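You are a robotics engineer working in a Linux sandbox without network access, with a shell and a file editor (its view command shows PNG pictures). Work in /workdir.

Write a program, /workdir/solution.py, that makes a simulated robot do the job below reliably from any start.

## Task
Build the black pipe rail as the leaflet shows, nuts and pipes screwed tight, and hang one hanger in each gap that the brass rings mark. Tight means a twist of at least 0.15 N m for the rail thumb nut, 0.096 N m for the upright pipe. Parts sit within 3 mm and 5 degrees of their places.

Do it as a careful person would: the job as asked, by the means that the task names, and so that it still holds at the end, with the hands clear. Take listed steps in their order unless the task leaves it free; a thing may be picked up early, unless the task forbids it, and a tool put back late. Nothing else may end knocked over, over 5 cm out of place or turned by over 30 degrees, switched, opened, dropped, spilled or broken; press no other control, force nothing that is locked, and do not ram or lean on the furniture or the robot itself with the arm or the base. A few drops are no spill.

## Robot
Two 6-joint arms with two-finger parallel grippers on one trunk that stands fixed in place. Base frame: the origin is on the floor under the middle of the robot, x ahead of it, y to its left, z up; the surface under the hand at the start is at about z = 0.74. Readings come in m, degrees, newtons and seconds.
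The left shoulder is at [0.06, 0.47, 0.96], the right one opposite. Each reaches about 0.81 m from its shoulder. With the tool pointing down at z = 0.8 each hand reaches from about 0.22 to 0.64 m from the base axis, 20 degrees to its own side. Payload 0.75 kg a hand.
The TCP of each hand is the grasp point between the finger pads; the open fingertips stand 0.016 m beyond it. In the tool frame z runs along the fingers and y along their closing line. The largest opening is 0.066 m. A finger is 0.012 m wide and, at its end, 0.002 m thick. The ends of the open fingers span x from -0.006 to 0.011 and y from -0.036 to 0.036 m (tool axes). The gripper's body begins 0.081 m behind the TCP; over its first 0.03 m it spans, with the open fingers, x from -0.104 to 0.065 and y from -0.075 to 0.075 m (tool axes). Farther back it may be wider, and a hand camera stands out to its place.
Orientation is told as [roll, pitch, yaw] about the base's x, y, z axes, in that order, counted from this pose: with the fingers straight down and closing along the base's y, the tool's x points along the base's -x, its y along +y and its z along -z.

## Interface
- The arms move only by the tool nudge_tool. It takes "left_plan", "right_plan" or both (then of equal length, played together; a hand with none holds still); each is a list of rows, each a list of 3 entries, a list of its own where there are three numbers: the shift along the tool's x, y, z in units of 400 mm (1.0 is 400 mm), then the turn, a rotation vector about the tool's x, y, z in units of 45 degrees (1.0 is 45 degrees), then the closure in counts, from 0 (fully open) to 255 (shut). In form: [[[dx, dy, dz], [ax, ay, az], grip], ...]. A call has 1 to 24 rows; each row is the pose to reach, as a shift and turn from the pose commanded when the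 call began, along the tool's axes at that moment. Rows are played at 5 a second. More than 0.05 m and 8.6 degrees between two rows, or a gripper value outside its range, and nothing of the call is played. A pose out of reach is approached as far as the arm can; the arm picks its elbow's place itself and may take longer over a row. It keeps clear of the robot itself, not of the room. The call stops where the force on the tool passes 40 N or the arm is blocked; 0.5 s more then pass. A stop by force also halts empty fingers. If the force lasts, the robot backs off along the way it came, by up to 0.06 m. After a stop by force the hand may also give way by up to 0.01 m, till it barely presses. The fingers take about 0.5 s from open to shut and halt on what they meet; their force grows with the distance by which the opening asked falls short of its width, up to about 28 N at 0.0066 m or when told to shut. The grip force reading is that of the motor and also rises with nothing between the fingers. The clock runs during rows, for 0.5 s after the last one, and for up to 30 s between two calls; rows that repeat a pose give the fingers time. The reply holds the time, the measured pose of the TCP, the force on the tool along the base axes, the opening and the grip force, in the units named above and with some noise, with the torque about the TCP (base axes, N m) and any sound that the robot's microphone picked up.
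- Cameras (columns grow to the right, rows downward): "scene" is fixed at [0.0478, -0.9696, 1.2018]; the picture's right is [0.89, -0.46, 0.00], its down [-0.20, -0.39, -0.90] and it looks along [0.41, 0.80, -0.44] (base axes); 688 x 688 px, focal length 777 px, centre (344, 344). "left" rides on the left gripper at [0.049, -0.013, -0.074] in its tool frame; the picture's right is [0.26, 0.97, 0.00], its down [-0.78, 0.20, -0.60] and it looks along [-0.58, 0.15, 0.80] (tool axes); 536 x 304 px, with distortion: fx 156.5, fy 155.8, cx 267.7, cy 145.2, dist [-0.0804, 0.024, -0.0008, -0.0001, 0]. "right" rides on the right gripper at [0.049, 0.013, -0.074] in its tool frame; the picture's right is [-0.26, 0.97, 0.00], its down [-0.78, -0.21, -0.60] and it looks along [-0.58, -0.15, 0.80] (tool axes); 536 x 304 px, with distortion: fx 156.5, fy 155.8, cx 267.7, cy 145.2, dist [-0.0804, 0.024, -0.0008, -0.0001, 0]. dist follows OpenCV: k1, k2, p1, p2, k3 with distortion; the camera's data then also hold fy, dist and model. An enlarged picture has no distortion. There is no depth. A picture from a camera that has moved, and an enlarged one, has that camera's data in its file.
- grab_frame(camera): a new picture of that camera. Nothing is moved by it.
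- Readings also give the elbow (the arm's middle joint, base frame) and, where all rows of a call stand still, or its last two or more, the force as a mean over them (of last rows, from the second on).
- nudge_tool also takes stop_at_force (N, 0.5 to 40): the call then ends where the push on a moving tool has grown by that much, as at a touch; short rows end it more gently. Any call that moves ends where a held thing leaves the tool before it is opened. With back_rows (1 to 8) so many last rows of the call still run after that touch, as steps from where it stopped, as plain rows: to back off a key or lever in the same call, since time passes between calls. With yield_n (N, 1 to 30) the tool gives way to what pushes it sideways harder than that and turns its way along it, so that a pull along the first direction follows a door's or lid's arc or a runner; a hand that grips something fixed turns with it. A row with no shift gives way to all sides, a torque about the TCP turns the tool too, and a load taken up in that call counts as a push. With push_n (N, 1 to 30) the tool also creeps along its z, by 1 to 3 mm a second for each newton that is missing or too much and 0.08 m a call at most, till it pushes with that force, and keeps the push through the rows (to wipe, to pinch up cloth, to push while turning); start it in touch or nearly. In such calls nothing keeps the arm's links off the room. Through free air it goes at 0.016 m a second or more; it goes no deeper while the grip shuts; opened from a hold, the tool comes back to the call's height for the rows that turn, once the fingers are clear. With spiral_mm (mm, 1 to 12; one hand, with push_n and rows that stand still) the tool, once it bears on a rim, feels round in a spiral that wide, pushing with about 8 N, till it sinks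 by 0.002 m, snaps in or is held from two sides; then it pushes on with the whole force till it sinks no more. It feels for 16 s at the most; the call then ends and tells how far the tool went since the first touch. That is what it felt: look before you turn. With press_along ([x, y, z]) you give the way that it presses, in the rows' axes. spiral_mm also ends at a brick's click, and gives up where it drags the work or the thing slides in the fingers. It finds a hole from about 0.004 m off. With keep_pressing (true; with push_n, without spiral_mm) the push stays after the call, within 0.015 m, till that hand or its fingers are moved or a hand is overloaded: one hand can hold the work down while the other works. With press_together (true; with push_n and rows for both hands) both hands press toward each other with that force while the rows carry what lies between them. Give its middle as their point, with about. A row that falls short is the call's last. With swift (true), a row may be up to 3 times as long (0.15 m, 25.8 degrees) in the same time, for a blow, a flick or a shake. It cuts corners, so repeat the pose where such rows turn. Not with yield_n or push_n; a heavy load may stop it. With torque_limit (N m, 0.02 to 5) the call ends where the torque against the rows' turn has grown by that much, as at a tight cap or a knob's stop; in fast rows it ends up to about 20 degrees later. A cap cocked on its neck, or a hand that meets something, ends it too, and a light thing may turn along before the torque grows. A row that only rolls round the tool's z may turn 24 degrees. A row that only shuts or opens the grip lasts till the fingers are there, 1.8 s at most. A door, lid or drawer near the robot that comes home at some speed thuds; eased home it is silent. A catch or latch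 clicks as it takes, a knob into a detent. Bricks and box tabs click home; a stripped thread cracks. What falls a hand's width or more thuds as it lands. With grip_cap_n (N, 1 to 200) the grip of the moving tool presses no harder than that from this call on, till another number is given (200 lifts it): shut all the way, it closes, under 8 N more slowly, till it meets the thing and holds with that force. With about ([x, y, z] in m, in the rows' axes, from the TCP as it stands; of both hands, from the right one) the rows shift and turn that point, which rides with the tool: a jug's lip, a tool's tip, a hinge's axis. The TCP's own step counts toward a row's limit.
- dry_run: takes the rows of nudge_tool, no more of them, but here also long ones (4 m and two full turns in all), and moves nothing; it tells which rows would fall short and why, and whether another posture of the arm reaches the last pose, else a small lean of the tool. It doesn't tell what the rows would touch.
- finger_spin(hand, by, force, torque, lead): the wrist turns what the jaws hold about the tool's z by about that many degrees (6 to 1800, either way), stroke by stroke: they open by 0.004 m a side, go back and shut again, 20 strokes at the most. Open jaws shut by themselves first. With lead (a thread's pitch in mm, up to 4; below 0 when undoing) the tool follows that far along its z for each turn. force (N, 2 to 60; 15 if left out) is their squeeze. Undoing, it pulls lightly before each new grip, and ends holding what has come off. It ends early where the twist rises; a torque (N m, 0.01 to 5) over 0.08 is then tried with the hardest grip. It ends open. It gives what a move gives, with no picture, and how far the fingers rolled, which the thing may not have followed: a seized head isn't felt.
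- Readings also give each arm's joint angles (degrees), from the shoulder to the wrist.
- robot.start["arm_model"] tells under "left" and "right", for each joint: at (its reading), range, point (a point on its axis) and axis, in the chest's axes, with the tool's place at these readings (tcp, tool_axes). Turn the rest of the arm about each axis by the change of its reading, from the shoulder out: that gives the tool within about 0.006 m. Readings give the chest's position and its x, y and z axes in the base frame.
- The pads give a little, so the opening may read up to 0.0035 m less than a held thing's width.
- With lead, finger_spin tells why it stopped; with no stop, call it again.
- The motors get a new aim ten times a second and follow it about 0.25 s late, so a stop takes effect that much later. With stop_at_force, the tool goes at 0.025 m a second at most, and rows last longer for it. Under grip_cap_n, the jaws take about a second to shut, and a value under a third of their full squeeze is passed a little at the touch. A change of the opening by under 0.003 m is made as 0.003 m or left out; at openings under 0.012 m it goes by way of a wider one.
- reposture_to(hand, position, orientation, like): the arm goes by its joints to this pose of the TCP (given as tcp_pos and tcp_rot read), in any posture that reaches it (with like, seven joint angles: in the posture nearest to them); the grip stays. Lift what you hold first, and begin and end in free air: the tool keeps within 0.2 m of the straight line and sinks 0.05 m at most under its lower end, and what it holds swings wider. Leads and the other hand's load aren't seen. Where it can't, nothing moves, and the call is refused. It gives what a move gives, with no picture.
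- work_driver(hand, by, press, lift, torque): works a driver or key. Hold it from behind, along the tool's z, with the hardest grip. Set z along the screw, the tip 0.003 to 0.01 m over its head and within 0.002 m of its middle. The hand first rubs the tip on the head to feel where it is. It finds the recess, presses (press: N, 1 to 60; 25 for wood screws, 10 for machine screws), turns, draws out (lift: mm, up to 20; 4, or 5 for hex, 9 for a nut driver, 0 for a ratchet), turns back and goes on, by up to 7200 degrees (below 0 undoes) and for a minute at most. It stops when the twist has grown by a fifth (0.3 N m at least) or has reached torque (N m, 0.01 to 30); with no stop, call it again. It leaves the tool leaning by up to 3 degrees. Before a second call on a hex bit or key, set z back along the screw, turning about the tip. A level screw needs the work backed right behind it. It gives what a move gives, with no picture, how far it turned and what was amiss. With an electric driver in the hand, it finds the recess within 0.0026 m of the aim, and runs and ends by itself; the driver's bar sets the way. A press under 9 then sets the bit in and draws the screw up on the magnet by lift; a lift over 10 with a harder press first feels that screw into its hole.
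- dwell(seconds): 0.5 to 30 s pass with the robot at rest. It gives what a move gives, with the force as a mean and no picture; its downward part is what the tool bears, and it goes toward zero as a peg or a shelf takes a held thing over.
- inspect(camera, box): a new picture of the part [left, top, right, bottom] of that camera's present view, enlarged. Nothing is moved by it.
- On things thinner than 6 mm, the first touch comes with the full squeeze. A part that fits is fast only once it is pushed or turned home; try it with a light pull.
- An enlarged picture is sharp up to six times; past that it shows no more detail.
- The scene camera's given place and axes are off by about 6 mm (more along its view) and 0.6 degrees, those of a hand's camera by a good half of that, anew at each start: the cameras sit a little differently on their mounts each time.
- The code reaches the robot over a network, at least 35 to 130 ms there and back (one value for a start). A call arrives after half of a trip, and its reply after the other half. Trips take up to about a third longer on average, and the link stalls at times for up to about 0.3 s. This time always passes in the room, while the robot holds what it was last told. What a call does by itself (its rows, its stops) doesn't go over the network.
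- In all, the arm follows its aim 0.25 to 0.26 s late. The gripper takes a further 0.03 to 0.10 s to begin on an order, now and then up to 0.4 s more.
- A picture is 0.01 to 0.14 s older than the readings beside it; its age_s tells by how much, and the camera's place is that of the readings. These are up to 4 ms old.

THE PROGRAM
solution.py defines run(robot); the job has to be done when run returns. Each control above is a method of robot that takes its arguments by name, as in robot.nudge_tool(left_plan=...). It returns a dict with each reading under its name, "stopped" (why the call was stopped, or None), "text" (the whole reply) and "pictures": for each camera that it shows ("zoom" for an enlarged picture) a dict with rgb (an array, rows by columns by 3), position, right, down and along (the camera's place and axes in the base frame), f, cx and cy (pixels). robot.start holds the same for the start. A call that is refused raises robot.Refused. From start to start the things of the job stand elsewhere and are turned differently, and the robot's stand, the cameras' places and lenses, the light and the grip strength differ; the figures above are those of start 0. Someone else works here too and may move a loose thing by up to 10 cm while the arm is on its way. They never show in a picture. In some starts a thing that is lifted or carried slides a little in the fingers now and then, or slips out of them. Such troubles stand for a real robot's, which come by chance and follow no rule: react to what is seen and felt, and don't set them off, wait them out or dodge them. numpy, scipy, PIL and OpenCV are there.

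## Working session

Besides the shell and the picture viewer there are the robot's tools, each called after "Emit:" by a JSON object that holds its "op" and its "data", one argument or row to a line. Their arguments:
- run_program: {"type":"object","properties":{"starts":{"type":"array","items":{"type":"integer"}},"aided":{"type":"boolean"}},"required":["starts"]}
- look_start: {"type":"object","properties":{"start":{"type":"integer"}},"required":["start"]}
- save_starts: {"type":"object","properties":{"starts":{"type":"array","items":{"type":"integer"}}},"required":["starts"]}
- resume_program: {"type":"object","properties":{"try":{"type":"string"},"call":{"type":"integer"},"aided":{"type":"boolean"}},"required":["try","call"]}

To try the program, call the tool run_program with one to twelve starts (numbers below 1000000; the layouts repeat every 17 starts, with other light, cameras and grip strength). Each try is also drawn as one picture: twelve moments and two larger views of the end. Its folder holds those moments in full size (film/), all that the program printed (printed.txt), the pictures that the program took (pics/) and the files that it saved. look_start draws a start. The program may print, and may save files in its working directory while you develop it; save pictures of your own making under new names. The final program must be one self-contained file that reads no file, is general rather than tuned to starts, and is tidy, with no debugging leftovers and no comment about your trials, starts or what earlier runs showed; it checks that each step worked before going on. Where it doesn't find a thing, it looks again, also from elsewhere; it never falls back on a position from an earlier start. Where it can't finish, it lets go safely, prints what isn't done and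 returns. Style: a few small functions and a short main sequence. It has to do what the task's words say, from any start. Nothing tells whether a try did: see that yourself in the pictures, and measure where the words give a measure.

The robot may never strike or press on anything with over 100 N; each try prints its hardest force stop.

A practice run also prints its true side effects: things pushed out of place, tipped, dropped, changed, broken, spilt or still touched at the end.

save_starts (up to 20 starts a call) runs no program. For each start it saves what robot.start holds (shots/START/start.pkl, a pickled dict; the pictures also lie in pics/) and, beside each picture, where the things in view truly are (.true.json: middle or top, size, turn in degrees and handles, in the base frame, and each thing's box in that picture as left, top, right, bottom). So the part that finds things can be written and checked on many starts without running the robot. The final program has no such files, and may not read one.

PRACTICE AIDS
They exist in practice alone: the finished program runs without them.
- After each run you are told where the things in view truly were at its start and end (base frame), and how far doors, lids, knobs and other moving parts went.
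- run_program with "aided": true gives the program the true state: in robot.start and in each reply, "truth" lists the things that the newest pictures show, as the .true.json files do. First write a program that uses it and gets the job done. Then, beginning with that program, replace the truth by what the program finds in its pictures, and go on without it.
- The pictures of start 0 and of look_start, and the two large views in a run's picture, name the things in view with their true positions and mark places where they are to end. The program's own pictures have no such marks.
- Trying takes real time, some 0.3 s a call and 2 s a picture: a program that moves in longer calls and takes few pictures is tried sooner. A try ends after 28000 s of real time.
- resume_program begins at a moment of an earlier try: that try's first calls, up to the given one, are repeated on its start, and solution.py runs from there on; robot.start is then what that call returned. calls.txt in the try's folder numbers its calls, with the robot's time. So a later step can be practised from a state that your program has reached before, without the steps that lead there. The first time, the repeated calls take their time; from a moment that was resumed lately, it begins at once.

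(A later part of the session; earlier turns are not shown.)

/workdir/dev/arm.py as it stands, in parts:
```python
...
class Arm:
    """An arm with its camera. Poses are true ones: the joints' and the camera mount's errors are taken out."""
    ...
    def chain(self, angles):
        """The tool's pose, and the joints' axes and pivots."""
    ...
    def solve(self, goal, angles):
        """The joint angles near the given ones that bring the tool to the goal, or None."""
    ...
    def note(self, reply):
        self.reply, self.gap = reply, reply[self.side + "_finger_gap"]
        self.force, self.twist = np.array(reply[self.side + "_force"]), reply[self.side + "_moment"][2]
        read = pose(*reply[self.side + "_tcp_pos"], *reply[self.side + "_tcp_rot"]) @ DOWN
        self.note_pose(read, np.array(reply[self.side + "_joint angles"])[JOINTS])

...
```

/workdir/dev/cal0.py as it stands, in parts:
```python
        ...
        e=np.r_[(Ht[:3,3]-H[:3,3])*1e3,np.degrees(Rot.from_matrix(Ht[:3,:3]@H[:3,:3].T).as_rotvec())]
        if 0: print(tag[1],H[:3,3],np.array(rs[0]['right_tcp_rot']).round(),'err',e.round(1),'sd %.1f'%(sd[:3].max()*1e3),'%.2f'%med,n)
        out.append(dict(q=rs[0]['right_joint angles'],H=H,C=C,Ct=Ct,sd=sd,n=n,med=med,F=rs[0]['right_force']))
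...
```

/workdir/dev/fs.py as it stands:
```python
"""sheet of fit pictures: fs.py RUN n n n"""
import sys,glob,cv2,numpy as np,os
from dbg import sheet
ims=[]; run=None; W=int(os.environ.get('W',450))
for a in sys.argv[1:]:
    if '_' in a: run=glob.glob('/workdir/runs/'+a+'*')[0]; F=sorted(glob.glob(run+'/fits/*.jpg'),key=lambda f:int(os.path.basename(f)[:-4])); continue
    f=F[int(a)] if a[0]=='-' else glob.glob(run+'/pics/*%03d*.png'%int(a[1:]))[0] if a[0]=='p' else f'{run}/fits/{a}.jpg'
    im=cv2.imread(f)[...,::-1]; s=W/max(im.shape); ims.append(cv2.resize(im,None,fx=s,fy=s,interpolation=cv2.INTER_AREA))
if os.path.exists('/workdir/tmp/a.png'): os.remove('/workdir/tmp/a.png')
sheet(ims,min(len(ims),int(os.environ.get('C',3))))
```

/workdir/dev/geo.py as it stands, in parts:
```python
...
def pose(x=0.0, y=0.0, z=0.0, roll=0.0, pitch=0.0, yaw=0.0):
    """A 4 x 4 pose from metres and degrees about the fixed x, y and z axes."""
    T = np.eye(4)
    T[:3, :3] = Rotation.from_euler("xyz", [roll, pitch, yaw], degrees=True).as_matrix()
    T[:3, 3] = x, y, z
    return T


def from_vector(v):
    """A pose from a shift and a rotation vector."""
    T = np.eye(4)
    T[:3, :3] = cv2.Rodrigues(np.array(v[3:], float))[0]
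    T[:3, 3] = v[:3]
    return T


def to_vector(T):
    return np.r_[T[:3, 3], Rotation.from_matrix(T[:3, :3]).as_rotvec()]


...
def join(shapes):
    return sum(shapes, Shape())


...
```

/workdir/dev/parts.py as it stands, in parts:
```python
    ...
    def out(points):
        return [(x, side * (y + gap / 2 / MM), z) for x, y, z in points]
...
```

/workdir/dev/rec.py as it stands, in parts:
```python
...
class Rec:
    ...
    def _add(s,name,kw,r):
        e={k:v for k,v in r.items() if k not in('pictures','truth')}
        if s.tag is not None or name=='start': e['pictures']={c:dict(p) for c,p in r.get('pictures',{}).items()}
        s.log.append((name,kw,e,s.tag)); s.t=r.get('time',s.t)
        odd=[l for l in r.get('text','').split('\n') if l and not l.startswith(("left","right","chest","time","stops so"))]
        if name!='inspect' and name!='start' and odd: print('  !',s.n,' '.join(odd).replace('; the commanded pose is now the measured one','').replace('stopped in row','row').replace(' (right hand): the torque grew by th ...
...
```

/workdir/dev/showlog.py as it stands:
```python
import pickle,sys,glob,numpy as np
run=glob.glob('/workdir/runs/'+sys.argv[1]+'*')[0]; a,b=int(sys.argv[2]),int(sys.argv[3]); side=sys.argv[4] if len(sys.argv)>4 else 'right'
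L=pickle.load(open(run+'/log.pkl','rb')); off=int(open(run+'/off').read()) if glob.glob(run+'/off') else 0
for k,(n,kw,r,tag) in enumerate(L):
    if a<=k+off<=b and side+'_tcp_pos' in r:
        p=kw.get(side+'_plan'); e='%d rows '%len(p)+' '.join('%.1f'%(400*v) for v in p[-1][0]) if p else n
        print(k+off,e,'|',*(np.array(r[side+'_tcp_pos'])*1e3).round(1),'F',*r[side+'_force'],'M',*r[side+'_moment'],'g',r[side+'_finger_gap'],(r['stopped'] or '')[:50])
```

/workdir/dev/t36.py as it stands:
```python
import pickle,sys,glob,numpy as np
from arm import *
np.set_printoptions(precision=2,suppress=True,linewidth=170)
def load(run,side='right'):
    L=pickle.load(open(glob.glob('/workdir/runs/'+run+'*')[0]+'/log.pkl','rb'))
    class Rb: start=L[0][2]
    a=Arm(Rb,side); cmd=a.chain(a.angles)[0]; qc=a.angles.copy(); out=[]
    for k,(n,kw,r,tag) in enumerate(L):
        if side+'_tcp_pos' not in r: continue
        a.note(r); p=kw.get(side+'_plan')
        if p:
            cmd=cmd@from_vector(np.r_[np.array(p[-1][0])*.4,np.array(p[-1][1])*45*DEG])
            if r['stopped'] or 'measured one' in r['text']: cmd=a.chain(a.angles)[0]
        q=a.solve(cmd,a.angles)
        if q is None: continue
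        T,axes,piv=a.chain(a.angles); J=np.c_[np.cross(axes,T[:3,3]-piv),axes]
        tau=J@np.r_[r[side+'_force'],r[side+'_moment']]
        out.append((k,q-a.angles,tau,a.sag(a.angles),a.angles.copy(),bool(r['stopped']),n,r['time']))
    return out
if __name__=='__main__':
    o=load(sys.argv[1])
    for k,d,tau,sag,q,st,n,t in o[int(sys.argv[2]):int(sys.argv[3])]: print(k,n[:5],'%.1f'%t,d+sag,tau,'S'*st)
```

```bash
cd /workdir/dev; python - <<'E'
from t36 import *
o=load('038_start141'); print(len(o))
for k,d,tau,sag,q,st,n,t in o[60:125]: print(k,n[:5],'%.1f'%t,d+sag,tau,'S'*st)
E
```

```text
125
137 nudge 154.1 [-0.16  1.69  0.8   1.2  -0.03 -0.85] [ 0.17 -2.37 -1.88  0.07 -0.32  0.06] 
138 nudge 155.9 [ 0.13  0.17  1.12  1.39 -0.28 -1.17] [-0.02  1.27 -2.65  0.01 -1.99  0.08] 
139 nudge 157.1 [ 0.14  0.47  0.88  1.09 -0.45 -1.04] [-0.12  0.34 -2.66 -0.01 -1.74  0.07] 
140 nudge 158.2 [ 0.07  0.38 -0.02  0.94 -0.12 -0.55] [-0.5   2.01  1.5  -0.17  0.19 -0.03] 
141 nudge 159.4 [ 0.04  0.46  0.02  1.08 -0.14 -0.66] [-0.38  1.66  0.66 -0.17 -0.14 -0.06] 
142 nudge 161.5 [-0.43  0.1  -0.2   0.59  0.45 -0.13] [ 0.12  1.32  1.41  0.1   0.25 -0.02] 
143 nudge 163.9 [-0.4   1.97 -0.39  0.51  0.33 -0.54] [0.37 1.77 3.9  0.42 2.88 0.05] 
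144 dwell 165.1 [-0.39  1.96 -0.25  0.56  0.29 -0.41] [0.6  1.6  3.95 0.49 2.99 0.11] 
147 nudge 169.4 [-0.31  1.73  0.08  0.56 -0.02 -0.42] [-0.27  1.36  3.76  0.15  2.96  0.08] 
148 nudge 171.8 [ 0.07 -0.07  0.93  0.89  0.06  0.17] [ 0.03 -0.21 -3.27 -0.21 -2.31 -0.12] 
149 nudge 173.4 [ 0.5   1.28  1.4   0.96 -0.25 -0.25] [-0.66 -1.26 -1.15 -0.25 -0.25 -0.04] 
150 nudge 174.2 [ 0.71  1.52  1.06  0.66 -0.29  0.29] [-0.32 -1.53 -1.27 -0.07 -0.24  0.01] 
151 nudge 175.9 [ 0.07  1.63  0.88  1.09 -0.01 -0.7 ] [ 0.18 -1.44 -1.26  0.03 -0.29  0.04] 
152 nudge 177.5 [ 0.16  1.83  0.46  1.09  0.08 -0.7 ] [-0.02 -1.42 -1.14 -0.   -0.22  0.05] 
153 nudge 179.2 [-0.07  1.79  0.53  1.1  -0.12 -0.79] [ 0.42 -1.59 -1.18  0.13 -0.2   0.02] 
154 nudge 180.4 [ 0.12  1.62  0.64  0.96 -0.16 -0.51] [ 0.33 -2.13 -1.18  0.14 -0.01  0.08] 
155 nudge 182.3 [-0.11 -0.    1.18  1.2   0.11 -1.1 ] [-0.01  0.26 -3.23  0.1  -2.16  0.09] 
156 nudge 183.5 [-0.05  0.22  0.78  1.2   0.18 -1.05] [ 0.08 -0.23 -2.9   0.   -1.82  0.02] 
157 nudge 184.6 [-0.2   0.12  0.15  1.11 -0.23 -0.89] [-0.07  2.17  1.48 -0.05  0.13  0.01] 
158 nudge 185.8 [-0.14  0.2   0.29  1.11 -0.34 -0.83] [ 0.51  1.93  0.57  0.24 -0.31  0.06] 
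159 nudge 187.8 [-0.28 -0.07  0.35  0.95 -0.31 -0.15] [ 0.24  1.8   1.5   0.15  0.19 -0.05] 
160 nudge 190.2 [-0.3   1.47  0.64  0.42 -0.53 -0.37] [0.2  1.56 3.83 0.33 2.82 0.06] 
161 dwell 191.3 [-0.3   1.43  0.7   0.42 -0.56 -0.37] [0.21 0.87 2.38 0.25 1.87 0.06] 
164 nudge 195.7 [-0.26  1.37  0.81  0.44 -0.14 -0.33] [-0.05 -0.58 -0.38  0.04 -0.05  0.05] 
165 nudge 198.2 [ 0.12  0.23  0.73  1.07  0.08 -0.11] [ 0.1  -0.59 -3.27 -0.17 -1.96 -0.12] 
166 nudge 199.8 [ 0.14  1.6   0.69  1.34 -0.19 -0.82] [-0.37 -1.53 -1.37 -0.16 -0.28 -0.03] 
167 nudge 200.7 [-0.28  1.46 -0.01  0.81 -0.35 -0.54] [ 0.    0.29  2.6  -0.01  1.58 -0.08] 
168 nudge 202.3 [ 0.27  1.52  1.06  1.31 -0.36 -1.26] [-0.15 -1.38 -1.24 -0.07 -0.26  0.03] 
169 nudge 204.0 [ 0.59  1.46  1.18  1.01 -0.34 -0.63] [-0.32 -1.13 -0.51 -0.09  0.03  0.  ] 
170 nudge 205.3 [ 0.43  1.36  1.15  1.17 -0.61 -0.6 ] [-0.04 -0.87  0.54 -0.04  0.51 -0.01] 
171 nudge 207.1 [-0.53 -0.09  1.4   0.36 -0.52 -0.55] [ 0.87  0.78 -2.93  0.31 -2.01  0.06] 
172 nudge 208.4 [-0.5   0.22  1.21  1.24 -0.44 -1.19] [-0.1   0.71 -1.83 -0.05 -1.39 -0.03] 
173 nudge 209.4 [-0.26  0.21  0.1   0.88 -0.09 -0.8 ] [-0.01  2.27  1.36  0.06  0.    0.04] 
174 nudge 210.7 [-0.2   0.42  0.26  0.87 -0.44 -0.52] [-0.06  1.93  1.98  0.08  0.48  0.1 ] 
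175 nudge 212.7 [-0.7   0.12  0.22  0.67  0.08 -0.7 ] [ 0.24  2.16  1.45  0.12 -0.16  0.05] 
176 nudge 215.4 [-0.35  1.9   0.2   0.33 -0.3  -0.3 ] [-0.53  1.46  3.93  0.05  3.12  0.09] 
177 dwell 216.5 [-0.33  1.86  0.35  0.36 -0.31 -0.27] [-0.2   1.89  3.98  0.18  2.93  0.11] 
180 nudge 221.1 [-0.27  1.63  0.67  0.41 -0.61 -0.2 ] [-0.29  1.77  3.82  0.16  2.81  0.06] 
181 nudge 224.6 [-0.35  1.93  0.99  0.51 -0.24  0.06] [-0.18 -1.85 -1.47 -0.08 -0.49 -0.07] 
182 nudge 226.2 [ 0.15  1.62  1.69  0.16 -0.67 -0.18] [-0.2  -1.84 -1.36 -0.08 -0.41  0.01] 
183 nudge 227.1 [-0.18  1.72  1.59 -0.02 -0.56  0.27] [-0.04 -1.65 -1.23  0.02 -0.36  0.03] 
184 nudge 228.7 [ 0.62  2.22  0.87  0.28 -0.24 -0.02] [-0.43 -3.22 -1.49 -0.08 -0.08  0.03] 
185 nudge 230.4 [ 0.36  2.11  0.88  0.38 -0.44 -0.27] [-0.69 -1.94 -1.6  -0.15 -0.52  0.04] 
186 nudge 232.0 [ 0.61  1.82  1.29  0.49 -0.81 -0.09] [-0.1  -1.95 -1.17 -0.03 -0.24  0.02] 
187 nudge 233.2 [ 0.52  1.76  1.19  0.33 -0.55  0.03] [-0.67 -3.55 -2.74 -0.02 -0.85  0.13] 
188 nudge 234.5 [-0.57  0.58  1.74  1.02  0.03 -1.32] [ 0.53 -0.82 -4.03  0.18 -2.26  0.11] 
189 nudge 236.1 [-0.73  1.    0.95  0.13  0.27 -0.42] [ 0.67 -0.49 -2.21  0.28 -1.3   0.15] 
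190 nudge 237.2 [-0.22 -0.02  0.54  0.04 -0.63 -0.03] [0.38 2.82 2.14 0.19 0.65 0.08] 
191 nudge 238.4 [-0.22  0.18  0.45  0.46 -0.01 -0.39] [-0.18  1.41 -0.64 -0.08 -0.68 -0.05] 
192 nudge 240.5 [-0.06  0.04  0.27  0.01 -0.17  0.61] [ 0.23  2.79  1.73  0.08  0.22 -0.07] 
193 nudge 243.9 [ 0.24  0.5   1.16  0.31 -0.56 -0.5 ] [-0.41 -0.02 -1.26 -0.15 -1.09  0.03] 
194 dwell 245.0 [ 0.15  0.48  1.18  0.48 -0.43 -0.57] [ 0.08 -0.51 -2.74 -0.03 -2.12  0.04] 
196 nudge 249.9 [ 0.03  0.42  0.87  0.79 -0.06  0.19] [-0.6  -0.19 -3.43 -0.28 -2.8  -0.1 ] 
197 dwell 251.0 [0.01 0.54 0.69 0.78 0.15 0.08] [-0.27 -0.14 -2.65 -0.15 -2.12 -0.06] 
200 nudge 255.5 [-0.01  0.62  0.59  0.78 -0.11 -0.04] [-0.35 -0.4  -1.44 -0.19 -0.96 -0.06] 
201 nudge 258.1 [-0.66  0.01  0.91  0.34  0.12 -0.85] [-0.   -0.22 -2.16  0.11 -1.22  0.09] 
202 nudge 260.1 [-0.58  1.    0.74  0.81  0.64 -1.23] [ 0.42 -1.13 -1.43  0.18 -0.34  0.04] 
203 dwell 261.2 [-0.59  0.94  0.71  0.82  0.74 -1.24] [ 0.42 -1.04 -1.16  0.21 -0.22  0.04] 
205 nudge 262.3 [-0.33  1.02  0.01  0.51  0.11 -0.82] [ 0.17  0.45  2.43  0.06  1.27 -0.  ] 
206 nudge 263.9 [ 0.49  1.62  0.63  0.22  0.04 -0.2 ] [-0.15 -1.12 -1.34 -0.1  -0.34 -0.01] 
207 nudge 265.6 [ 0.49  1.59  0.7   0.99 -0.17 -0.79] [-0.13 -1.22 -1.23 -0.04 -0.27  0.02] 
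208 nudge 267.3 [ 0.65  1.85  0.78  0.05 -0.55  0.04] [-0.32 -1.12 -1.06 -0.09 -0.2   0.  ] 
209 nudge 268.9 [ 0.36  1.83  0.64  0.35 -0.22 -0.46] [-0.25 -1.31 -1.63 -0.05 -0.46  0.02] 
210 nudge 270.2 [ 0.35  1.82  0.54  0.36 -0.11 -0.48] [-0.23 -1.2  -0.84  0.03 -0.13  0.1 ] 
211 nudge 272.5 [0.   0.75 0.35 0.   0.   0.  ] [ 0.19  0.09  0.7   0.1   0.29 -0.02] S
```

```bash
cd /workdir/dev; grep -l "plan_slide\|clutter" t*.py v*.py d*.py; cat data.py views.py; cat t35.py t34.py; for s in 136 137 138 139 140 141 142 143; do echo "-- $s"; grep -n "left the tool\|^take\|^EXC\|trouble" ../runs/038_start$s/out.txt | grep -v "row [0-9]* (right hand): the held.*xx" | cut -c1-110 | tail -7; done
```

```text
t16.py
task.py
drag.py
from exp import *
import glob, lay
def load(s,log=None):
    L=pickle.load(open(log or glob.glob(f'/workdir/runs/01[67]_start{s}/log.pkl')[0],'rb'))
    class R: start=L[0][2]
    A={k:Arm(R,k) for k in('left','right')}; P={}
    for n,kw,r,tag in L[1:]:
        if n=='inspect' and kw['camera'] in A:
            a=A[kw['camera']]
            class Fake:
                def inspect(self,**k): return r
            a.robot=Fake(); P[tag]=a.look()
        elif 'left_tcp_pos' in r:
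            for a in A.values(): a.note(r)
    return A,P
def things(s,name): return [t for t in lay.things(s%17) if t['name']==name]
def true_pose(t,z=None): return pose(*t['centre'][:2],t['foot_top_z'][0] if z is None else z,yaw=t['yaw'])
from exp import *
def V(x,y,z,yaw=0,tilt=0,roll=0): return pose(x,y,z,roll,-tilt,yaw)@DOWN
RV=[V(.38,-.14,1.04),V(.40,-.16,1.02,90),V(.42,-.18,.98,170),V(.42,-.12,.92,45,0,25),V(.42,-.14,.92,45,0,-25),V(.47,-.12,.92,40),V(.40,-.08,.96,-60),V(.32,-.15,.95,0,25),
    V(.30,-.36,1.04),V(.46,-.36,1.04),V(.48,-.52,1.04),V(.32,-.52,1.04)]
LV=[V(.30,.22,1.04),V(.46,.22,1.04),V(.42,.16,1.02,-90),V(.38,.04,1.0,-90,20),V(.36,.04,.98,-10,0,-25),V(.42,.02,.96,-150,10,20),V(.30,.06,.96,-70,45),V(.46,.06,.94,-95,45)]
if __name__=='__main__':
    class R: start=pickle.load(open('/workdir/shots/4/start.pkl','rb'))
    for s,vs in (('right',RV),('left',LV)):
        a=Arm(R,s)
        for v in vs:
            p=a.path_to(v); Ts=[a.tool]+[a.chain(q)[0] for q in p]; d=np.array([to_vector(inv(x)@y)*U for x,y in zip(Ts,Ts[1:])])
            print(p[-1],len(p),norm(d[:,:3],axis=1).max().round(),norm(d[:,3:],axis=1).max().round(1)); a.angles=p[-1]
from arm import *
import pickle,sys
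class Fake: pass
def load(run,side='right'):
    L=pickle.load(open(f'/workdir/runs/{run}/log.pkl','rb')); r=Fake(); r.start=L[0][2]; a=Arm(r,side)
    C=a.tool.copy(); out=[]
    for k,(n,kw,e,t) in enumerate(L[1:],1):
        if side+'_tcp_pos' not in e: continue
        a.note(e)
        if side+'_plan' in kw:
            row=kw[side+'_plan'][-1]; C=C@from_vector(np.r_[np.array(row[0])*.4,np.array(row[1])*45*DEG])
            if 'commanded pose is now' in e['text']: C=a.tool.copy()
        q=a.solve(C,a.angles)
        out.append((k,n,kw,e,a.angles.copy(),None if q is None else q-a.angles,a.sag(a.angles)))
    return a,out
if __name__=='__main__':
    a,out=load(sys.argv[1])
    for k,n,kw,e,q,d,s in out[int(sys.argv[2]):int(sys.argv[3])]:
        print(k,n[:5],len(kw.get('right_plan',[])),'%.1f'%e['time'],q.round(1),'cmd-q+sag',(d+s).round(2),'sag',s[1:3].round(2))
from left import *
import pickle
job=pickle.load(open('/workdir/runs/037_start119/state_end.pkl','rb'))
L,Rr=job.left,job.right
print(L.pivots.round(3),L.limits)
L.errors[:]=0
def elbow(base,x,tilt):
    hand=hand_pose(-1*MM,0,45*MM,180,tilt)@pose(-3*MM,0,-16*MM)
    a=L.angles_for(base@hooked(x,0,85)@hand)
    b=L.angles_for(base@hooked(x,-54,58)@hand)
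    return (a[2],b[4],b[3]) if a is not None and b is not None else (0,0,0)
for yaw in (0,10,20,30):
  print('yaw',yaw)
  for y in np.arange(-.13,-.231,-.02):
    row=''
    for x in np.arange(.36,.43,.02):
        B=pose(x,y,.761,yaw=yaw); e=[elbow(B,g,54) for g in(.081,-.081)]
        d=max(norm(apply(B,(g,.174,0))[:2]-L.pivots[0,:2]) for g in(.081,-.081))
        r=max(norm(apply(B,(g,0,0))[:2]-Rr.pivots[0,:2]) for g in(.125,-.125))
        row+=' | e%2.0f w%2.0f L%3.0f R%3.0f n%3.0f'%(min(e[0][0],e[1][0]),min(e[0][1],e[1][1]),d*1e3,r*1e3,apply(B,(-.125,0,0))[0]*1e3)
    print('%.2f'%y,row)
-- 136
7:take nut [ 274.6 -274.2  739.3] 0.90 miss [0.43 0.41 0.29] clear 0.012
9:  ! 154 row 6 (right hand): the held thing left the tool
16:take nut [ 268.3 -328.   739.6] 0.93 miss [1.12 0.08 0.5 ] clear 0.016
24:take flange [ 370.2 -401.9  743.5] 0.76 miss [0.54 1.24 0.07] clear 0.027
33:take flange [ 369.6 -494.   743.8] 0.77 miss [0.57 0.12 0.31] clear 0.036
42:take nut [ 394.5 -224.   761.1] 0.86 miss [1.16 1.54 0.43] clear 0.019
60:EXC regrip:240 < screw:263 < fit_nut:277 < go:8 < run:4 Trouble('the nut is not where it was left')
-- 137
7:  ! 157 row 6 (right hand): the held thing left the tool
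20:take flange [ 426.7 -398.8  744.3] 0.74 miss [0.42 1.02 0.34] clear 0.027
29:take flange [ 427.4 -490.9  744.6] 0.77 miss [0.57 0.4  0.39] clear 0.036
38:take nut [ 409.2 -221.4  761.8] 0.80 miss [0.57 1.16 0.18] clear 0.023
61:take nut [ 349.9 -380.   744.1] 0.72 miss [0.72 1.05 0.41] clear 0.034
80:take nut [ 330.3 -460.4  743.9] 0.65 miss [0.54 1.22 0.17] clear 0.013
107:EXC regrip:240 < screw:263 < fit_nut:277 < go:8 < run:4 Trouble('the nut is not where it was left')
-- 138
33:take nut [ 345.9 -274.1  738.7] 0.80 miss [1.43 0.95 0.11] clear 0.049
35:  ! 338 row 6 (right hand): the held thing left the tool
40:  ! 370 row 6 (right hand): the held thing left the tool
49:take flange [ 420.6 -397.2  742.6] 0.73 miss [0.44 0.87 0.18] clear 0.027
60:take flange [ 420.8 -489.1  742.2] 0.74 miss [0.66 0.23 0.17] clear 0.036
69:take nut [ 385.1 -180.6  760.6] 0.80 miss [0.27 0.26 0.36] clear 0.054
80:EXC regrip:240 < screw:263 < fit_nut:277 < go:8 < run:4 Trouble('the nut is not where it was left')
-- 139
33:take flange [ 409.7 -347.9  744.5] 0.71 miss [0.45 0.4  0.27] clear 0.026
42:take flange [ 412.6 -440.   744.5] 0.75 miss [0.82 0.3  0.42] clear 0.035
51:take nut [ 399.6 -210.6  761.9] 0.79 miss [0.1  0.42 0.4 ] clear 0.027
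71:take nut [ 359.1 -235.2  762. ] 0.80 miss [0.47 0.   0.24] clear 0.020
91:take nut [ 333.2 -374.8  743.9] 0.79 miss [0.37 0.4  0.42] clear 0.036
92:  ! 714 heard: thud row 6 (right hand): the held thing left the tool
93:EXC in_hand:51 < enter:188 < put:209 < fit_nut:277 < go:8 < run:4 Trouble('the nut is not in the hand')
-- 140
5:take nut [ 290.5 -242.9  739.1] 0.90 miss [1.58 1.32 0.32] clear 0.017
21:  ! 291 row 5 (right hand): the held thing left the tool
28:take flange [ 367.3 -352.2  743.1] 0.77 miss [0.35 0.95 0.24] clear 0.027
37:take flange [ 366.7 -444.7  742.9] 0.79 miss [0.49 0.84 0.37] clear 0.035
50:  trouble the nut is no longer where it was
52:take nut [ 391.2 -209.1  760.6] 0.86 miss [0.51 1.84 0.14] clear 0.024
68:EXC regrip:240 < screw:263 < fit_nut:277 < go:8 < run:4 Trouble('the nut is not where it was left')
-- 141
15:take nut [ 279.3 -320.3  743.6] 0.85 miss [1.12 0.13 0.1 ] clear 0.015
16:  ! 211 row 5 (right hand): the held thing left the tool
17:EXC take:78 < park:101 < slide_base:139 < ready_base:9 < go:8 < run:4 Trouble('the nut is not in the hand')
-- 142
26:take flange [ 413.7 -408.8  745.7] 0.75 miss [0.81 0.28 0.15] clear 0.026
35:take flange [ 413.9 -500.5  746.1] 0.79 miss [1.33 1.32 0.19] clear 0.036
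48:take nut [ 336.4 -390.4  745.3] 0.75 miss [0.4  0.99 0.39] clear 0.017
67:take nut [ 337.5 -433.3  745.2] 0.73 miss [0.77 0.47 0.13] clear 0.019
89:take nut [ 337.1 -476.   745.2] 0.72 miss [0.82 0.17 0.34] clear 0.018
116:take nut [ 337.3 -519.   745.5] 0.78 miss [0.44 0.01 0.26] clear 0.013
118:EXC sight_post:174 < enter:189 < put:209 < fit_nut:277 < go:8 < run:4 Trouble('the base is not where it wa
-- 143
24:take collar [ 366.7 -236.7  740.4] 0.84 miss [1.08 0.1  0.24] clear 0.038
26:take nut [ 325.5 -286.3  740. ] 0.82 miss [1.35 1.22 0.59] clear 0.033
47:take flange [ 431.9 -349.8  744.2] 0.72 miss [0.75 0.12 0.23] clear 0.028
56:take flange [ 430.3 -442.5  744.2] 0.76 miss [1.88 1.06 0.33] clear 0.037
67:  trouble the nut is no longer where it was
69:take nut [ 390.4 -176.1  761.7] 0.81 miss [1.13 0.42 0.1 ] clear 0.016
88:EXC regrip:240 < screw:263 < fit_nut:277 < go:8 < run:4 Trouble('the nut is not where it was left')
```

```bash
cd /workdir; python - <<'E'
import pickle,numpy as np
for run,a,b in (('038_start139',709,715),('038_start141',207,211)):
    L=pickle.load(open(f'runs/{run}/log.pkl','rb'))
    for k in range(a,b+1):
        if k<len(L):
            n,kw,r,t=L[k]
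            if 'right_tcp_pos' in r: print(k,n,len(kw.get('right_plan',[])),r['time'],r['right_tcp_pos'],r['right_finger_gap'],r['right_finger_force'],r['stopped'])
E
grep -h "inhand" runs/038*/out.txt | cut -c1-80; cat dev/t16.py; ls runs/038_start139
```

```text
709 nudge_tool 5 956.9 [0.3374, -0.3785, 0.7731] 0.0365 0.1 None
710 nudge_tool 5 958.4 [0.337, -0.3793, 0.7738] 0.0365 0.0 None
711 nudge_tool 5 960.0 [0.3372, -0.3801, 0.7734] 0.0365 0.1 None
712 nudge_tool 2 961.2 [0.3375, -0.3803, 0.7729] 0.0225 24.6 None
713 nudge_tool 5 962.7 [0.3359, -0.3814, 0.8126] 0.0225 25.3 None
714 nudge_tool 6 965.2 [0.3361, -0.3829, 0.9703] 0.0 19.9 stopped in row 6 (right hand): the held thing left the tool; the commanded pose is now the measured one
715 nudge_tool 15 968.8 [0.2153, -0.1904, 0.963] 0.0 19.4 None
207 nudge_tool 5 265.6 [0.2869, -0.3179, 0.7734] 0.0371 0.0 None
208 nudge_tool 5 267.3 [0.2864, -0.3167, 0.7748] 0.0371 0.0 None
209 nudge_tool 5 268.9 [0.2859, -0.316, 0.7738] 0.0371 0.0 None
210 nudge_tool 2 270.2 [0.2855, -0.3162, 0.7735] 0.0228 32.9 None
211 nudge_tool 5 272.5 [0.2838, -0.3175, 0.814] 0.0 25.6 stopped in row 5 (right hand): the held thing left the tool; the commanded pose is now the measured one
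  inhand flange [-0.1 -2.4 -1.5 -4.5  0.  -0.1] 0.28 0.0269
  inhand nut [-0.  -0.9  0.3 -0.1 -0.1 -0.1] 0.82 0.0228
  inhand nut [-0.5 -0.   1.2 -0.1  0.3  0. ] 0.93 0.0224
  inhand nut [ 0.4 -0.   0.7 -0.  -1.8  0.1] 0.84 0.0224
  inhand flange [-0.4  0.1 -3.7 -0.   0.1 -0.1] 0.66 0.0272
  inhand flange [-0.   2.1  0.2  9.2 -0.   0. ] 0.64 0.0272
  inhand nut [ 0.4 -0.  -0.2 -0.1 -1.3  0. ] 0.81 0.0228
  inhand nut [ 0.2 -0.  -0.7 -0.  -4.4 -0. ] 0.32 0.0224
  inhand nut [-0.  -0.1 -1.4 -0.5 -0.1 -0. ] 0.87 0.0225
  inhand flange [-0.1  0.3  1.1 -0.4  0.5 -0. ] 0.66 0.027
  inhand flange [-0.  -0.3  0.6 -2.5  0.1 -0.1] 0.65 0.027
  inhand nut [ 0.3 -1.4  1.2 -0.7  0.5  0. ] 0.84 0.0228
  inhand nut [ 0.3  0.6 -0.6  1.2 -0.3  0. ] 0.89 0.0228
  inhand flange [ 1.2 -1.   0.1  0.4 -0.   0.6] 0.67 0.027
  inhand flange [ 0.   0.  -0.1  0.1 -0.   0.1] 0.59 0.027
  inhand nut [ 0.2  0.1  0.8  0.3 -1.1 -0. ] 0.86 0.0226
from data import *
from drag import *
import time,sys
def survey_data(run):
    L=pickle.load(open(run+'/log.pkl','rb'))
    class R: start=L[0][2]
    a,l=Arm(R,'right'),Arm(R,'left'); a.errors,B=pickle.load(open(run+'/cal.pkl','rb'))[:2]; V=[]
    for n,kw,r,tag in L[1:]:
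        if n=='inspect' and tag=='survey':
            class Fake:
                def inspect(self,**k): return r
            a.robot=Fake(); V.append(a.look())
        elif 'left_tcp_pos' in r: a.note(r)
    return a,l,B,V
def sim(B,plan):
    P=[np.array([[*B[:2,3],yaw_of(B)]])]
    for m in plan: P.append(trailed(P[-1],m[:1].astype(int),m[None,1:]))
    return [pose(*p[0,:2],.761,yaw=p[0,2]) for p in P],P[-1]
if __name__=='__main__':
  ims=[]
  for run in sys.argv[1:]:
    a,l,B,V=survey_data(run); t=time.time()
    O=clutter(V,B); plan=plan_slide(O,B,a,l); path,E=sim(B,plan)
    im=show_plan(O,path,None); cv2.putText(im,run[-3:],(3,14),0,.5,(255,0,255)); ims.append(im)
    print(run[-3:],''.join(str(int(m[0])) for m in plan),E,'awk %.3f'%overreach(E,a,l)[0],'%.1fs'%(time.time()-t))
  sheet(ims,4)
calls.txt
film
film.png
fits
fits.txt
log.pkl
out.txt
pics
printed.txt
solution.py
state_00.pkl
state_01.pkl
state_02.pkl
state_03.pkl
state_04.pkl
```

```bash
cd /workdir; W=500 C=3 python dev/fs.py 038_start136 299 309 313 038_start138 426 440 447; python dev/showlog.py 038_start138 430 446; sed -n 33,41p runs/038_start136/out.txt; cat runs/038_start138/printed.txt | cut -c1-600 | head
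```

```text
430 5 rows 0.2 0.3 -1.8 | 508.1 -155.0 809.0 F 0.3 1.1 2.7 M -0.07 0.06 -0.04 g 0.0272 
431 5 rows 0.3 -0.3 -0.8 | 508.7 -155.5 811.9 F 0.8 0.7 1.5 M -0.13 0.05 -0.06 g 0.0272 
432 5 rows -0.1 -0.1 0.5 | 509.3 -155.9 810.9 F 0.6 1.2 1.4 M -0.13 0.02 -0.05 g 0.0272 
433 5 rows -0.3 0.0 0.1 | 509.5 -153.0 811.2 F 0.0 1.0 1.1 M -0.06 0.04 -0.06 g 0.0272 
434 5 rows 0.7 0.6 0.3 | 508.7 -154.6 810.5 F -0.5 0.9 2.1 M -0.11 0.05 -0.08 g 0.0272 
435 1 rows -0.0 -0.0 3.0 | 508.9 -155.0 808.8 F -1.3 -0.1 4.8 M -0.11 0.1 0.0 g 0.0272 
436 1 rows -0.0 0.0 3.0 | 508.9 -155.8 806.5 F -0.5 0.9 3.6 M -0.06 0.16 0.01 g 0.0272 
437 1 rows -0.0 0.0 3.0 | 509.4 -156.8 804.3 F 0.5 -0.4 4.5 M -0.08 0.16 0.0 g 0.0272 
438 1 rows -0.0 0.0 2.8 | 509.3 -157.0 799.4 F 1.2 0.2 1.3 M -0.12 0.08 -0.02 g 0.0272 
439 dwell | 509.3 -157.1 798.9 F 0.2 1.2 1.3 M -0.07 0.03 -0.03 g 0.0272 
441 1 rows -0.0 0.0 3.0 | 509.6 -157.1 798.6 F 1.9 0.6 5.7 M -0.12 0.13 -0.03 g 0.0272 
442 1 rows -0.0 0.0 3.0 | 509.7 -157.1 798.5 F -0.6 0.3 7.8 M -0.13 0.21 -0.02 g 0.0272 
443 1 rows -0.0 0.0 3.0 | 509.7 -157.0 798.4 F -1.9 -0.4 11.3 M -0.18 0.3 0.0 g 0.0272 
444 2 rows 0.0 -0.0 0.0 | 510.1 -156.8 798.4 F 2.9 2.3 0.0 M -0.07 0.06 -0.03 g 0.0452 
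445 4 rows 0.0 -3.7 -60.3 | 508.4 -158.2 832.3 F 0.5 0.7 -4.5 M 0.07 -0.11 -0.07 g 0.0452 
446 dwell | 508.5 -158.3 832.8 F 2.3 0.7 -5.0 M 0.05 -0.1 -0.04 g 0.0452 
take flange [ 369.6 -494.   743.8] 0.77 miss [0.57 0.12 0.31] clear 0.036
  post [-0.3 -0.1 -0.6 -0.1  0.2  0.2] 0.75
  at [ 0.1 -0.5 21.9  0.2 -0.3  0.1]
  lower 8.0 left 2.0 [-3.2  2.4 12.4]
  inhand flange [-0.1 -2.4 -1.5 -4.5  0.  -0.1] 0.28 0.0269
  at [ 1.1  0.9 14.1 -3.7 -0.6 -0.2]
flange [1.5 3.3 0.4 0.3 1.4 3.2] 0.25
== 02: call 313 t=398 cpu=49 15:50
>> 3 thumb nut [1, 1]
EXC regrip:240 < screw:263 < fit_nut:277 < go:8 < run:4 Trouble('the nut is not where it was left')
```

View /workdir/tmp/a.png

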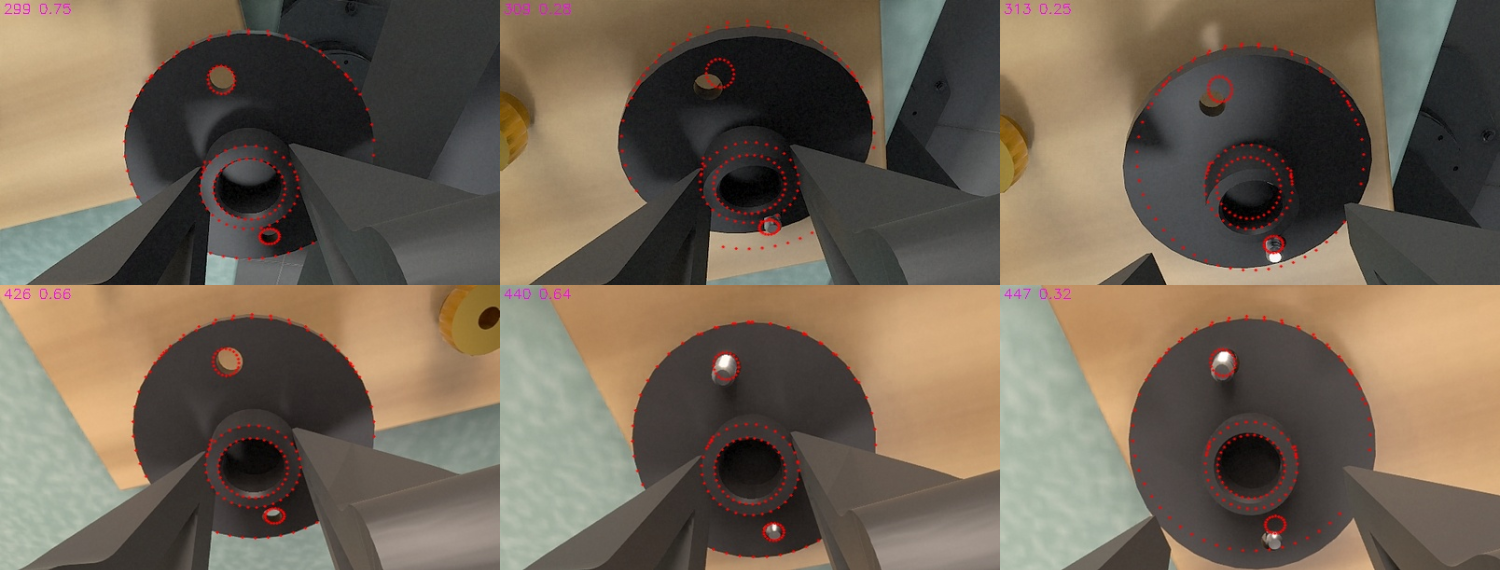

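```bash
cd /workdir/dev; cat > t37.py <<'E'
import pickle,sys,glob,numpy as np
from arm import *
from scipy.optimize import least_squares
np.set_printoptions(precision=2,suppress=True,linewidth=170)
def load(run,side='right'):
    L=pickle.load(open(glob.glob('/workdir/runs/'+run+'*')[0]+'/log.pkl','rb'))
    class Rb: start=L[0][2]
    a=Arm(Rb,side); out=[(0,None,a.angles.copy(),'',0,'start')]
    for k,(n,kw,r,tag) in enumerate(L):
        if side+'_tcp_pos' not in r or k==0: continue
        a.note(r); p=kw.get(side+'_plan')
        row=from_vector(np.r_[np.array(p[-1][0])*.4,np.array(p[-1][1])*45*DEG]) if p else np.eye(4)
        odd=' '.join(l for l in r['text'].split('\n') if l and not l.startswith(("left","right","chest","time","stops so")))
        out.append((k,row,a.angles.copy(),odd,r['time'],n))
    return a,out,L[0][2]
def track(a,o,x):
    C=from_vector(x)@a.chain(o[0][2])[0] if 0 else a.chain(o[0][2])[0]@from_vector(x); D=[]
    for k,row,q,odd,t,n in o[1:]:
        C=C@row; T,ax,pv=a.chain(q); J=np.c_[np.cross(ax,T[:3,3]-pv),ax].T
        D.append(np.linalg.solve(J,np.r_[C[:3,3]-T[:3,3],to_vector(C@inv(T))[3:]])/DEG)
    return np.array(D)
if __name__=='__main__':
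  for s in range(136,144):
    a,o,st=load(f'038_start{s}'); n=next((i for i,e in enumerate(o) if e[3]),len(o)); o=o[:n]
    S=np.array([a.sag(e[2]) for e in o[1:]])
    f=lambda x:((track(a,o,x[:6])+S*np.r_[0,x[6],x[7],0,0,0])/[.4,.7,.4,.3,.3,.4]).ravel()
    r=least_squares(f,np.r_[np.zeros(6),1,1]); D=f(r.x).reshape(-1,6)*[.4,.7,.4,.3,.3,.4]
    C=a.chain(o[0][2])[0]@from_vector(r.x[:6])
    print(s,n,'x',r.x[:6]*np.repeat([1e3,1/DEG],3),'sagk',r.x[6:],'cmd0',C[:3,3]*1e3,Rotation.from_matrix((C@DOWN)[:3,:3]).as_euler('xyz',degrees=True),'rms',D.std(0))
    print('    start',st['right_tcp_pos'],st['right_tcp_rot'],'max',D.max(0),'min',D.min(0))
E
python t37.py
```

```text
136 83 x [-0.99  0.67 -6.98 -0.32 -1.1  -0.13] sagk [0.62 0.82] cmd0 [ 419.42 -372.38 1029.16] [-0.08  0.    0.24] rms [0.25 0.76 0.66 0.23 0.36 0.33]
    start [0.4183, -0.3731, 1.0222] [-0.4, 1.1, 0.1] max [0.58 1.32 0.96 0.65 1.06 0.51] min [-0.96 -1.47 -2.26 -0.44 -1.14 -0.81]
137 73 x [-1.68  1.01 -4.26 -0.43 -0.7   0.06] sagk [0.51 0.83] cmd0 [ 317.24 -310.84  997.82] [-0.17  0.1   0.15] rms [0.29 0.76 0.65 0.21 0.35 0.36]
    start [0.3155, -0.3119, 0.9936] [-0.6, 0.8, 0.2] max [0.58 1.33 1.5  0.58 0.97 0.66] min [-0.63 -1.91 -1.68 -0.59 -0.84 -0.78]
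138 47 x [ 0.14  0.19 -5.31 -0.44 -0.66  0.04] sagk [0.58 0.46] cmd0 [ 324.53 -263.95 1076.01] [-0.16  0.14 -0.03] rms [0.28 0.65 0.46 0.27 0.27 0.33]
    start [0.3246, -0.2642, 1.0707] [-0.6, 0.8, 0.0] max [0.53 0.8  0.65 0.49 0.49 0.6 ] min [-0.43 -1.16 -1.2  -0.8  -0.81 -0.69]
139 70 x [-0.83  0.72 -6.73 -0.53 -0.95 -0.14] sagk [0.45 0.97] cmd0 [ 415.74 -259.2  1042.21] [-0.07  0.06  0.35] rms [0.24 0.75 0.54 0.22 0.37 0.34]
    start [0.4148, -0.26, 1.0355] [-0.6, 1.0, 0.2] max [0.52 1.21 1.1  0.63 0.56 0.52] min [-0.44 -2.02 -1.26 -0.4  -1.   -0.81]
140 178 x [-0.69  0.42 -7.13 -0.9  -0.69 -0.03] sagk [0.65 0.3 ] cmd0 [ 313.79 -162.88 1043.51] [0.1  0.11 0.23] rms [0.43 0.8  0.73 0.25 0.38 0.39]
    start [0.313, -0.1634, 1.0364] [-0.8, 0.8, 0.2] max [1.84 1.25 1.51 1.04 1.26 0.94] min [-2.89 -1.7  -3.05 -0.68 -0.95 -0.98]
141 124 x [-0.03  0.11 -7.28 -0.33 -1.05  0.03] sagk [0.7 0.5] cmd0 [ 441.87 -343.13 1040.18] [-0.17  0.05  0.07] rms [0.34 0.74 0.6  0.28 0.33 0.39]
    start [0.4417, -0.3433, 1.0329] [-0.5, 1.1, 0.1] max [0.65 1.29 1.29 0.9  0.78 0.82] min [-1.6  -1.36 -1.98 -0.99 -0.88 -1.01]
142 49 x [-0.77  0.25 -4.63 -0.17 -0.72  0.01] sagk [0.64 0.48] cmd0 [ 385.94 -379.42 1017.52] [-0.13  0.18  0.09] rms [0.27 0.65 0.45 0.27 0.26 0.44]
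    start [0.3851, -0.3797, 1.0129] [-0.3, 0.9, 0.1] max [0.44 0.81 0.69 0.54 0.41 0.79] min [-0.53 -1.22 -0.93 -0.41 -0.5  -0.93]
143 167 x [-0.69 -1.43 -7.12 -0.31 -1.3   0.3 ] sagk [0.53 0.81] cmd0 [ 454.52 -391.3  1050.51] [ 0.1 -0.3 -0.2] rms [0.68 0.79 0.89 0.29 0.49 0.43]
    start [0.4537, -0.3899, 1.0434] [-0.2, 1.0, 0.1] max [5.91 1.64 1.46 0.77 1.48 1.53] min [-0.77 -1.75 -3.35 -1.11 -1.29 -0.79]
```

```bash
cd /workdir/dev; cat > t38.py <<'E'
from t37 import *
def full(run):
    a,o,st=load(run); C=pose(*(np.array(st['right_tcp_pos'])+(.0008,.0005,.006)))@DOWN; out=[]
    for k,row,q,odd,t,n in o[1:]:
        C=C@row; T,ax,pv=a.chain(q); J=np.c_[np.cross(ax,T[:3,3]-pv),ax].T
        if 'measured one' in odd: C=T.copy()
        out.append((k,t,row,q,np.linalg.solve(J,np.r_[C[:3,3]-T[:3,3],to_vector(C@inv(T))[3:]])/DEG,T,odd,a.sag(q)))
    return out
if __name__=='__main__':
    o=full(sys.argv[1]); last=None
    for k,t,row,q,d,T,odd,sag in o:
        if int(sys.argv[2])<=k<=int(sys.argv[3]): print(k,'%.1f'%t,'row',(to_vector(row)[:3]*1e3).round(1),'dq',q-last,'lead',d,(T[:3,3]*1e3).round(1),odd[:20])
        last=q
E
python t38.py 038_start138 428 443;  python t38.py 038_start136 300 308; python t38.py 038_start138 505 514
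```

```text
428 596.8 row [ 38.3 -43.   -9.1] dq [ -4.44   6.78 -13.53  -0.59   7.12  -4.47] lead [-0.05 -0.31 -0.59 -0.37 -0.14 -0.43] [ 507.7 -151.   837.4] 
429 598.4 row [ 5.5  4.8 34.4] dq [-0.67  2.22  1.46  0.69 -3.32 -1.31] lead [-0.3  -0.18  0.3  -0.1  -0.39 -0.01] [ 509.1 -155.   808.8] 
430 600.0 row [ 0.2  0.3 -1.8] dq [ 0.16 -0.49  0.91 -0.29 -0.77  0.86] lead [-0.48 -0.1  -0.17  0.23  0.12 -0.36] [ 508.1 -155.   809. ] 
431 601.7 row [ 0.3 -0.3 -0.8] dq [-0.18 -0.32  0.03  0.29  0.13 -0.38] lead [-0.39  0.26 -0.44  0.1   0.25 -0.14] [ 508.7 -155.5  811.9] 
432 603.4 row [-0.1 -0.1  0.5] dq [-0.03  0.49 -0.75 -0.13  0.69  0.11] lead [-0.36 -0.08  0.11  0.24 -0.29 -0.24] [ 509.3 -155.9  810.9] 
433 605.0 row [-0.3  0.   0.1] dq [ 0.21  0.23 -0.51  0.07  0.07  0.19] lead [-0.57 -0.36  0.74  0.24 -0.48 -0.46] [ 509.5 -153.   811.2] 
434 606.6 row [0.7 0.6 0.3] dq [-0.12 -0.33  0.78  0.1  -0.47 -0.15] lead [-0.52 -0.15  0.25  0.17 -0.15 -0.41] [ 508.7 -154.6  810.5] 
435 607.5 row [-0. -0.  3.] dq [-0.08  0.11  0.13  0.1  -0.26 -0.21] lead [-0.44 -0.01  0.24  0.07 -0.26 -0.2 ] [ 508.9 -155.   808.8] 
436 608.3 row [-0.  0.  3.] dq [-0.06  0.01  0.45 -0.02 -0.56 -0.05] lead [-0.38  0.24 -0.1   0.09 -0.08 -0.15] [ 508.9 -155.8  806.5] 
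437 609.2 row [-0.  0.  3.] dq [-0.12  0.15  0.15 -0.   -0.31 -0.01] lead [-0.26  0.35 -0.15  0.09 -0.14 -0.14] [ 509.4 -156.8  804.3] 
438 610.0 row [-0.   0.   2.8] dq [-0.01  0.38  0.25 -0.   -0.64 -0.  ] lead [-0.25  0.21 -0.31  0.1   0.16 -0.14] [ 509.3 -157.   799.4] 
439 611.1 row [0. 0. 0.] dq [-0.01  0.03  0.04 -0.   -0.07 -0.01] lead [-0.24  0.18 -0.35  0.1   0.23 -0.13] [ 509.3 -157.1  798.9] 
441 612.2 row [-0.  0.  3.] dq [-0.02  0.08 -0.1   0.    0.02 -0.02] lead [-0.22  0.37 -0.15  0.1  -0.15 -0.12] [ 509.6 -157.1  798.6] 
442 613.0 row [-0.  0.  3.] dq [ 0.   -0.05  0.12 -0.02 -0.17  0.01] lead [-0.22  0.68 -0.17  0.12 -0.35 -0.13] [ 509.7 -157.1  798.5] 
443 614.0 row [-0.  0.  3.] dq [ 0.01  0.02 -0.02  0.    0.    0.01] lead [-0.23  0.92 -0.04  0.12 -0.71 -0.14] [ 509.7 -157.   798.4] 
301 385.2 row [ 35.6 -47.2  -2.4] dq [-8.95  2.45 -3.02 -1.27  0.34 -8.52] lead [-0.23  0.14 -0.66  0.38 -0.01 -0.57] [ 267.4 -233.7  830.1] 
302 386.8 row [ 6.7  5.6 27.1] dq [-1.15  3.45  0.92  0.95 -4.46 -1.54] lead [-0.25  0.49  0.35  0.62 -0.33 -0.33] [ 270.6 -236.2  808.3] 
303 388.4 row [1.4 2.7 1.4] dq [ 0.17 -0.05  0.22 -0.03  0.05  0.9 ] lead [-0.47  0.57  0.51  0.75 -0.36 -0.98] [ 268.8 -236.9  807.8] 
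304 389.9 row [0.7 0.4 0.5] dq [-0.35 -0.12  0.51  0.25 -0.57 -0.95] lead [-0.22  0.73  0.08  0.57  0.19 -0.36] [ 268.8 -239.   806.8] 
305 390.7 row [0.  0.1 3. ] dq [ 0.    0.41 -0.03  0.44 -0.52 -0.15] lead [-0.23  0.82  0.21  0.14  0.1  -0.23] [ 268.7 -237.7  804.7] 
306 391.5 row [0.1 0.1 3. ] dq [ 0.19  0.37  0.05  0.07 -0.55  0.13] lead [-0.41  0.95  0.27  0.08  0.05 -0.38] [ 268.2 -236.5  802.6] 
307 392.3 row [0.1 0.1 3. ] dq [ 0.07  0.32  0.03  0.08 -0.48  0.01] lead [-0.48  1.13  0.34  0.02 -0.07 -0.4 ] [ 268.2 -235.7  800.8] 
308 393.4 row [0. 0. 0.] dq [-0.01  0.01 -0.01  0.    0.01 -0.01] lead [-0.47  1.12  0.35  0.02 -0.07 -0.39] [ 268.3 -235.7  800.8] 
505 697.6 row [ 31.  -33.4 -17.4] dq [ 3.54 -9.75 18.09  0.41 -9.08  4.48] lead [ 0.02 -2.38  1.3  -0.05 -0.83  0.56] [ 510.  -138.9  843.5] 
506 699.2 row [  9.4 -12.5  42.6] dq [ 0.53  0.11  4.56  0.91 -4.46 -0.61] lead [ 0.38  0.56 -0.56 -0.03  0.19 -0.25] [ 499.4 -136.6  819.5] 
507 700.9 row [3.2 1.1 4.8] dq [ 0.2   1.92 -2.55  0.09  1.44 -0.22] lead [ 0.47  0.    0.3  -0.09 -0.29 -0.28] [ 500.6 -132.9  813.7] 
508 702.6 row [ 0.2 -0.7 -0.4] dq [ 0.14 -0.24  0.59 -0.12 -0.42  0.08] lead [ 0.37 -0.01  0.12 -0.01 -0.09 -0.36] [ 499.3 -132.7  813.1] 
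509 704.3 row [-0.2 -0.1 -0.6] dq [ 0.04  0.17 -0.55 -0.08  0.5   0.07] lead [ 0.31 -0.3   0.77  0.09 -0.62 -0.47] [ 499.7 -132.2  814.2] 
510 705.9 row [-0.3 -0.3 -0.2] dq [-0.09 -0.38  0.63  0.21 -0.71 -0.16] lead [ 0.36 -0.1   0.46 -0.07 -0.12 -0.38] [ 500.  -132.2  814.7] 
511 707.7 row [-0.2 -0.5  0. ] dq [ 0.03 -0.13  0.35 -0.06 -0.    0.04] lead [ 0.33 -0.    0.17 -0.06 -0.05 -0.43] [ 498.8 -133.   814.2] 
512 708.6 row [-0.  0.  3.] dq [-0.01  0.07  0.16  0.   -0.23 -0.01] lead [ 0.35  0.17  0.15 -0.05 -0.19 -0.42] [ 498.7 -133.2  812.7] 
513 709.4 row [-0.  0.  3.] dq [ 0.02 -0.07  0.13 -0.02 -0.16  0.02] lead [ 0.33  0.47  0.16 -0.03 -0.41 -0.46] [ 498.7 -133.1  812.7] 
514 710.3 row [-0. -0.  3.] dq [ 0.07  0.05 -0.    0.06 -0.27  0.06] lead [ 0.25  0.66  0.3  -0.08 -0.52 -0.52] [ 498.8 -131.9  812.2] 
```

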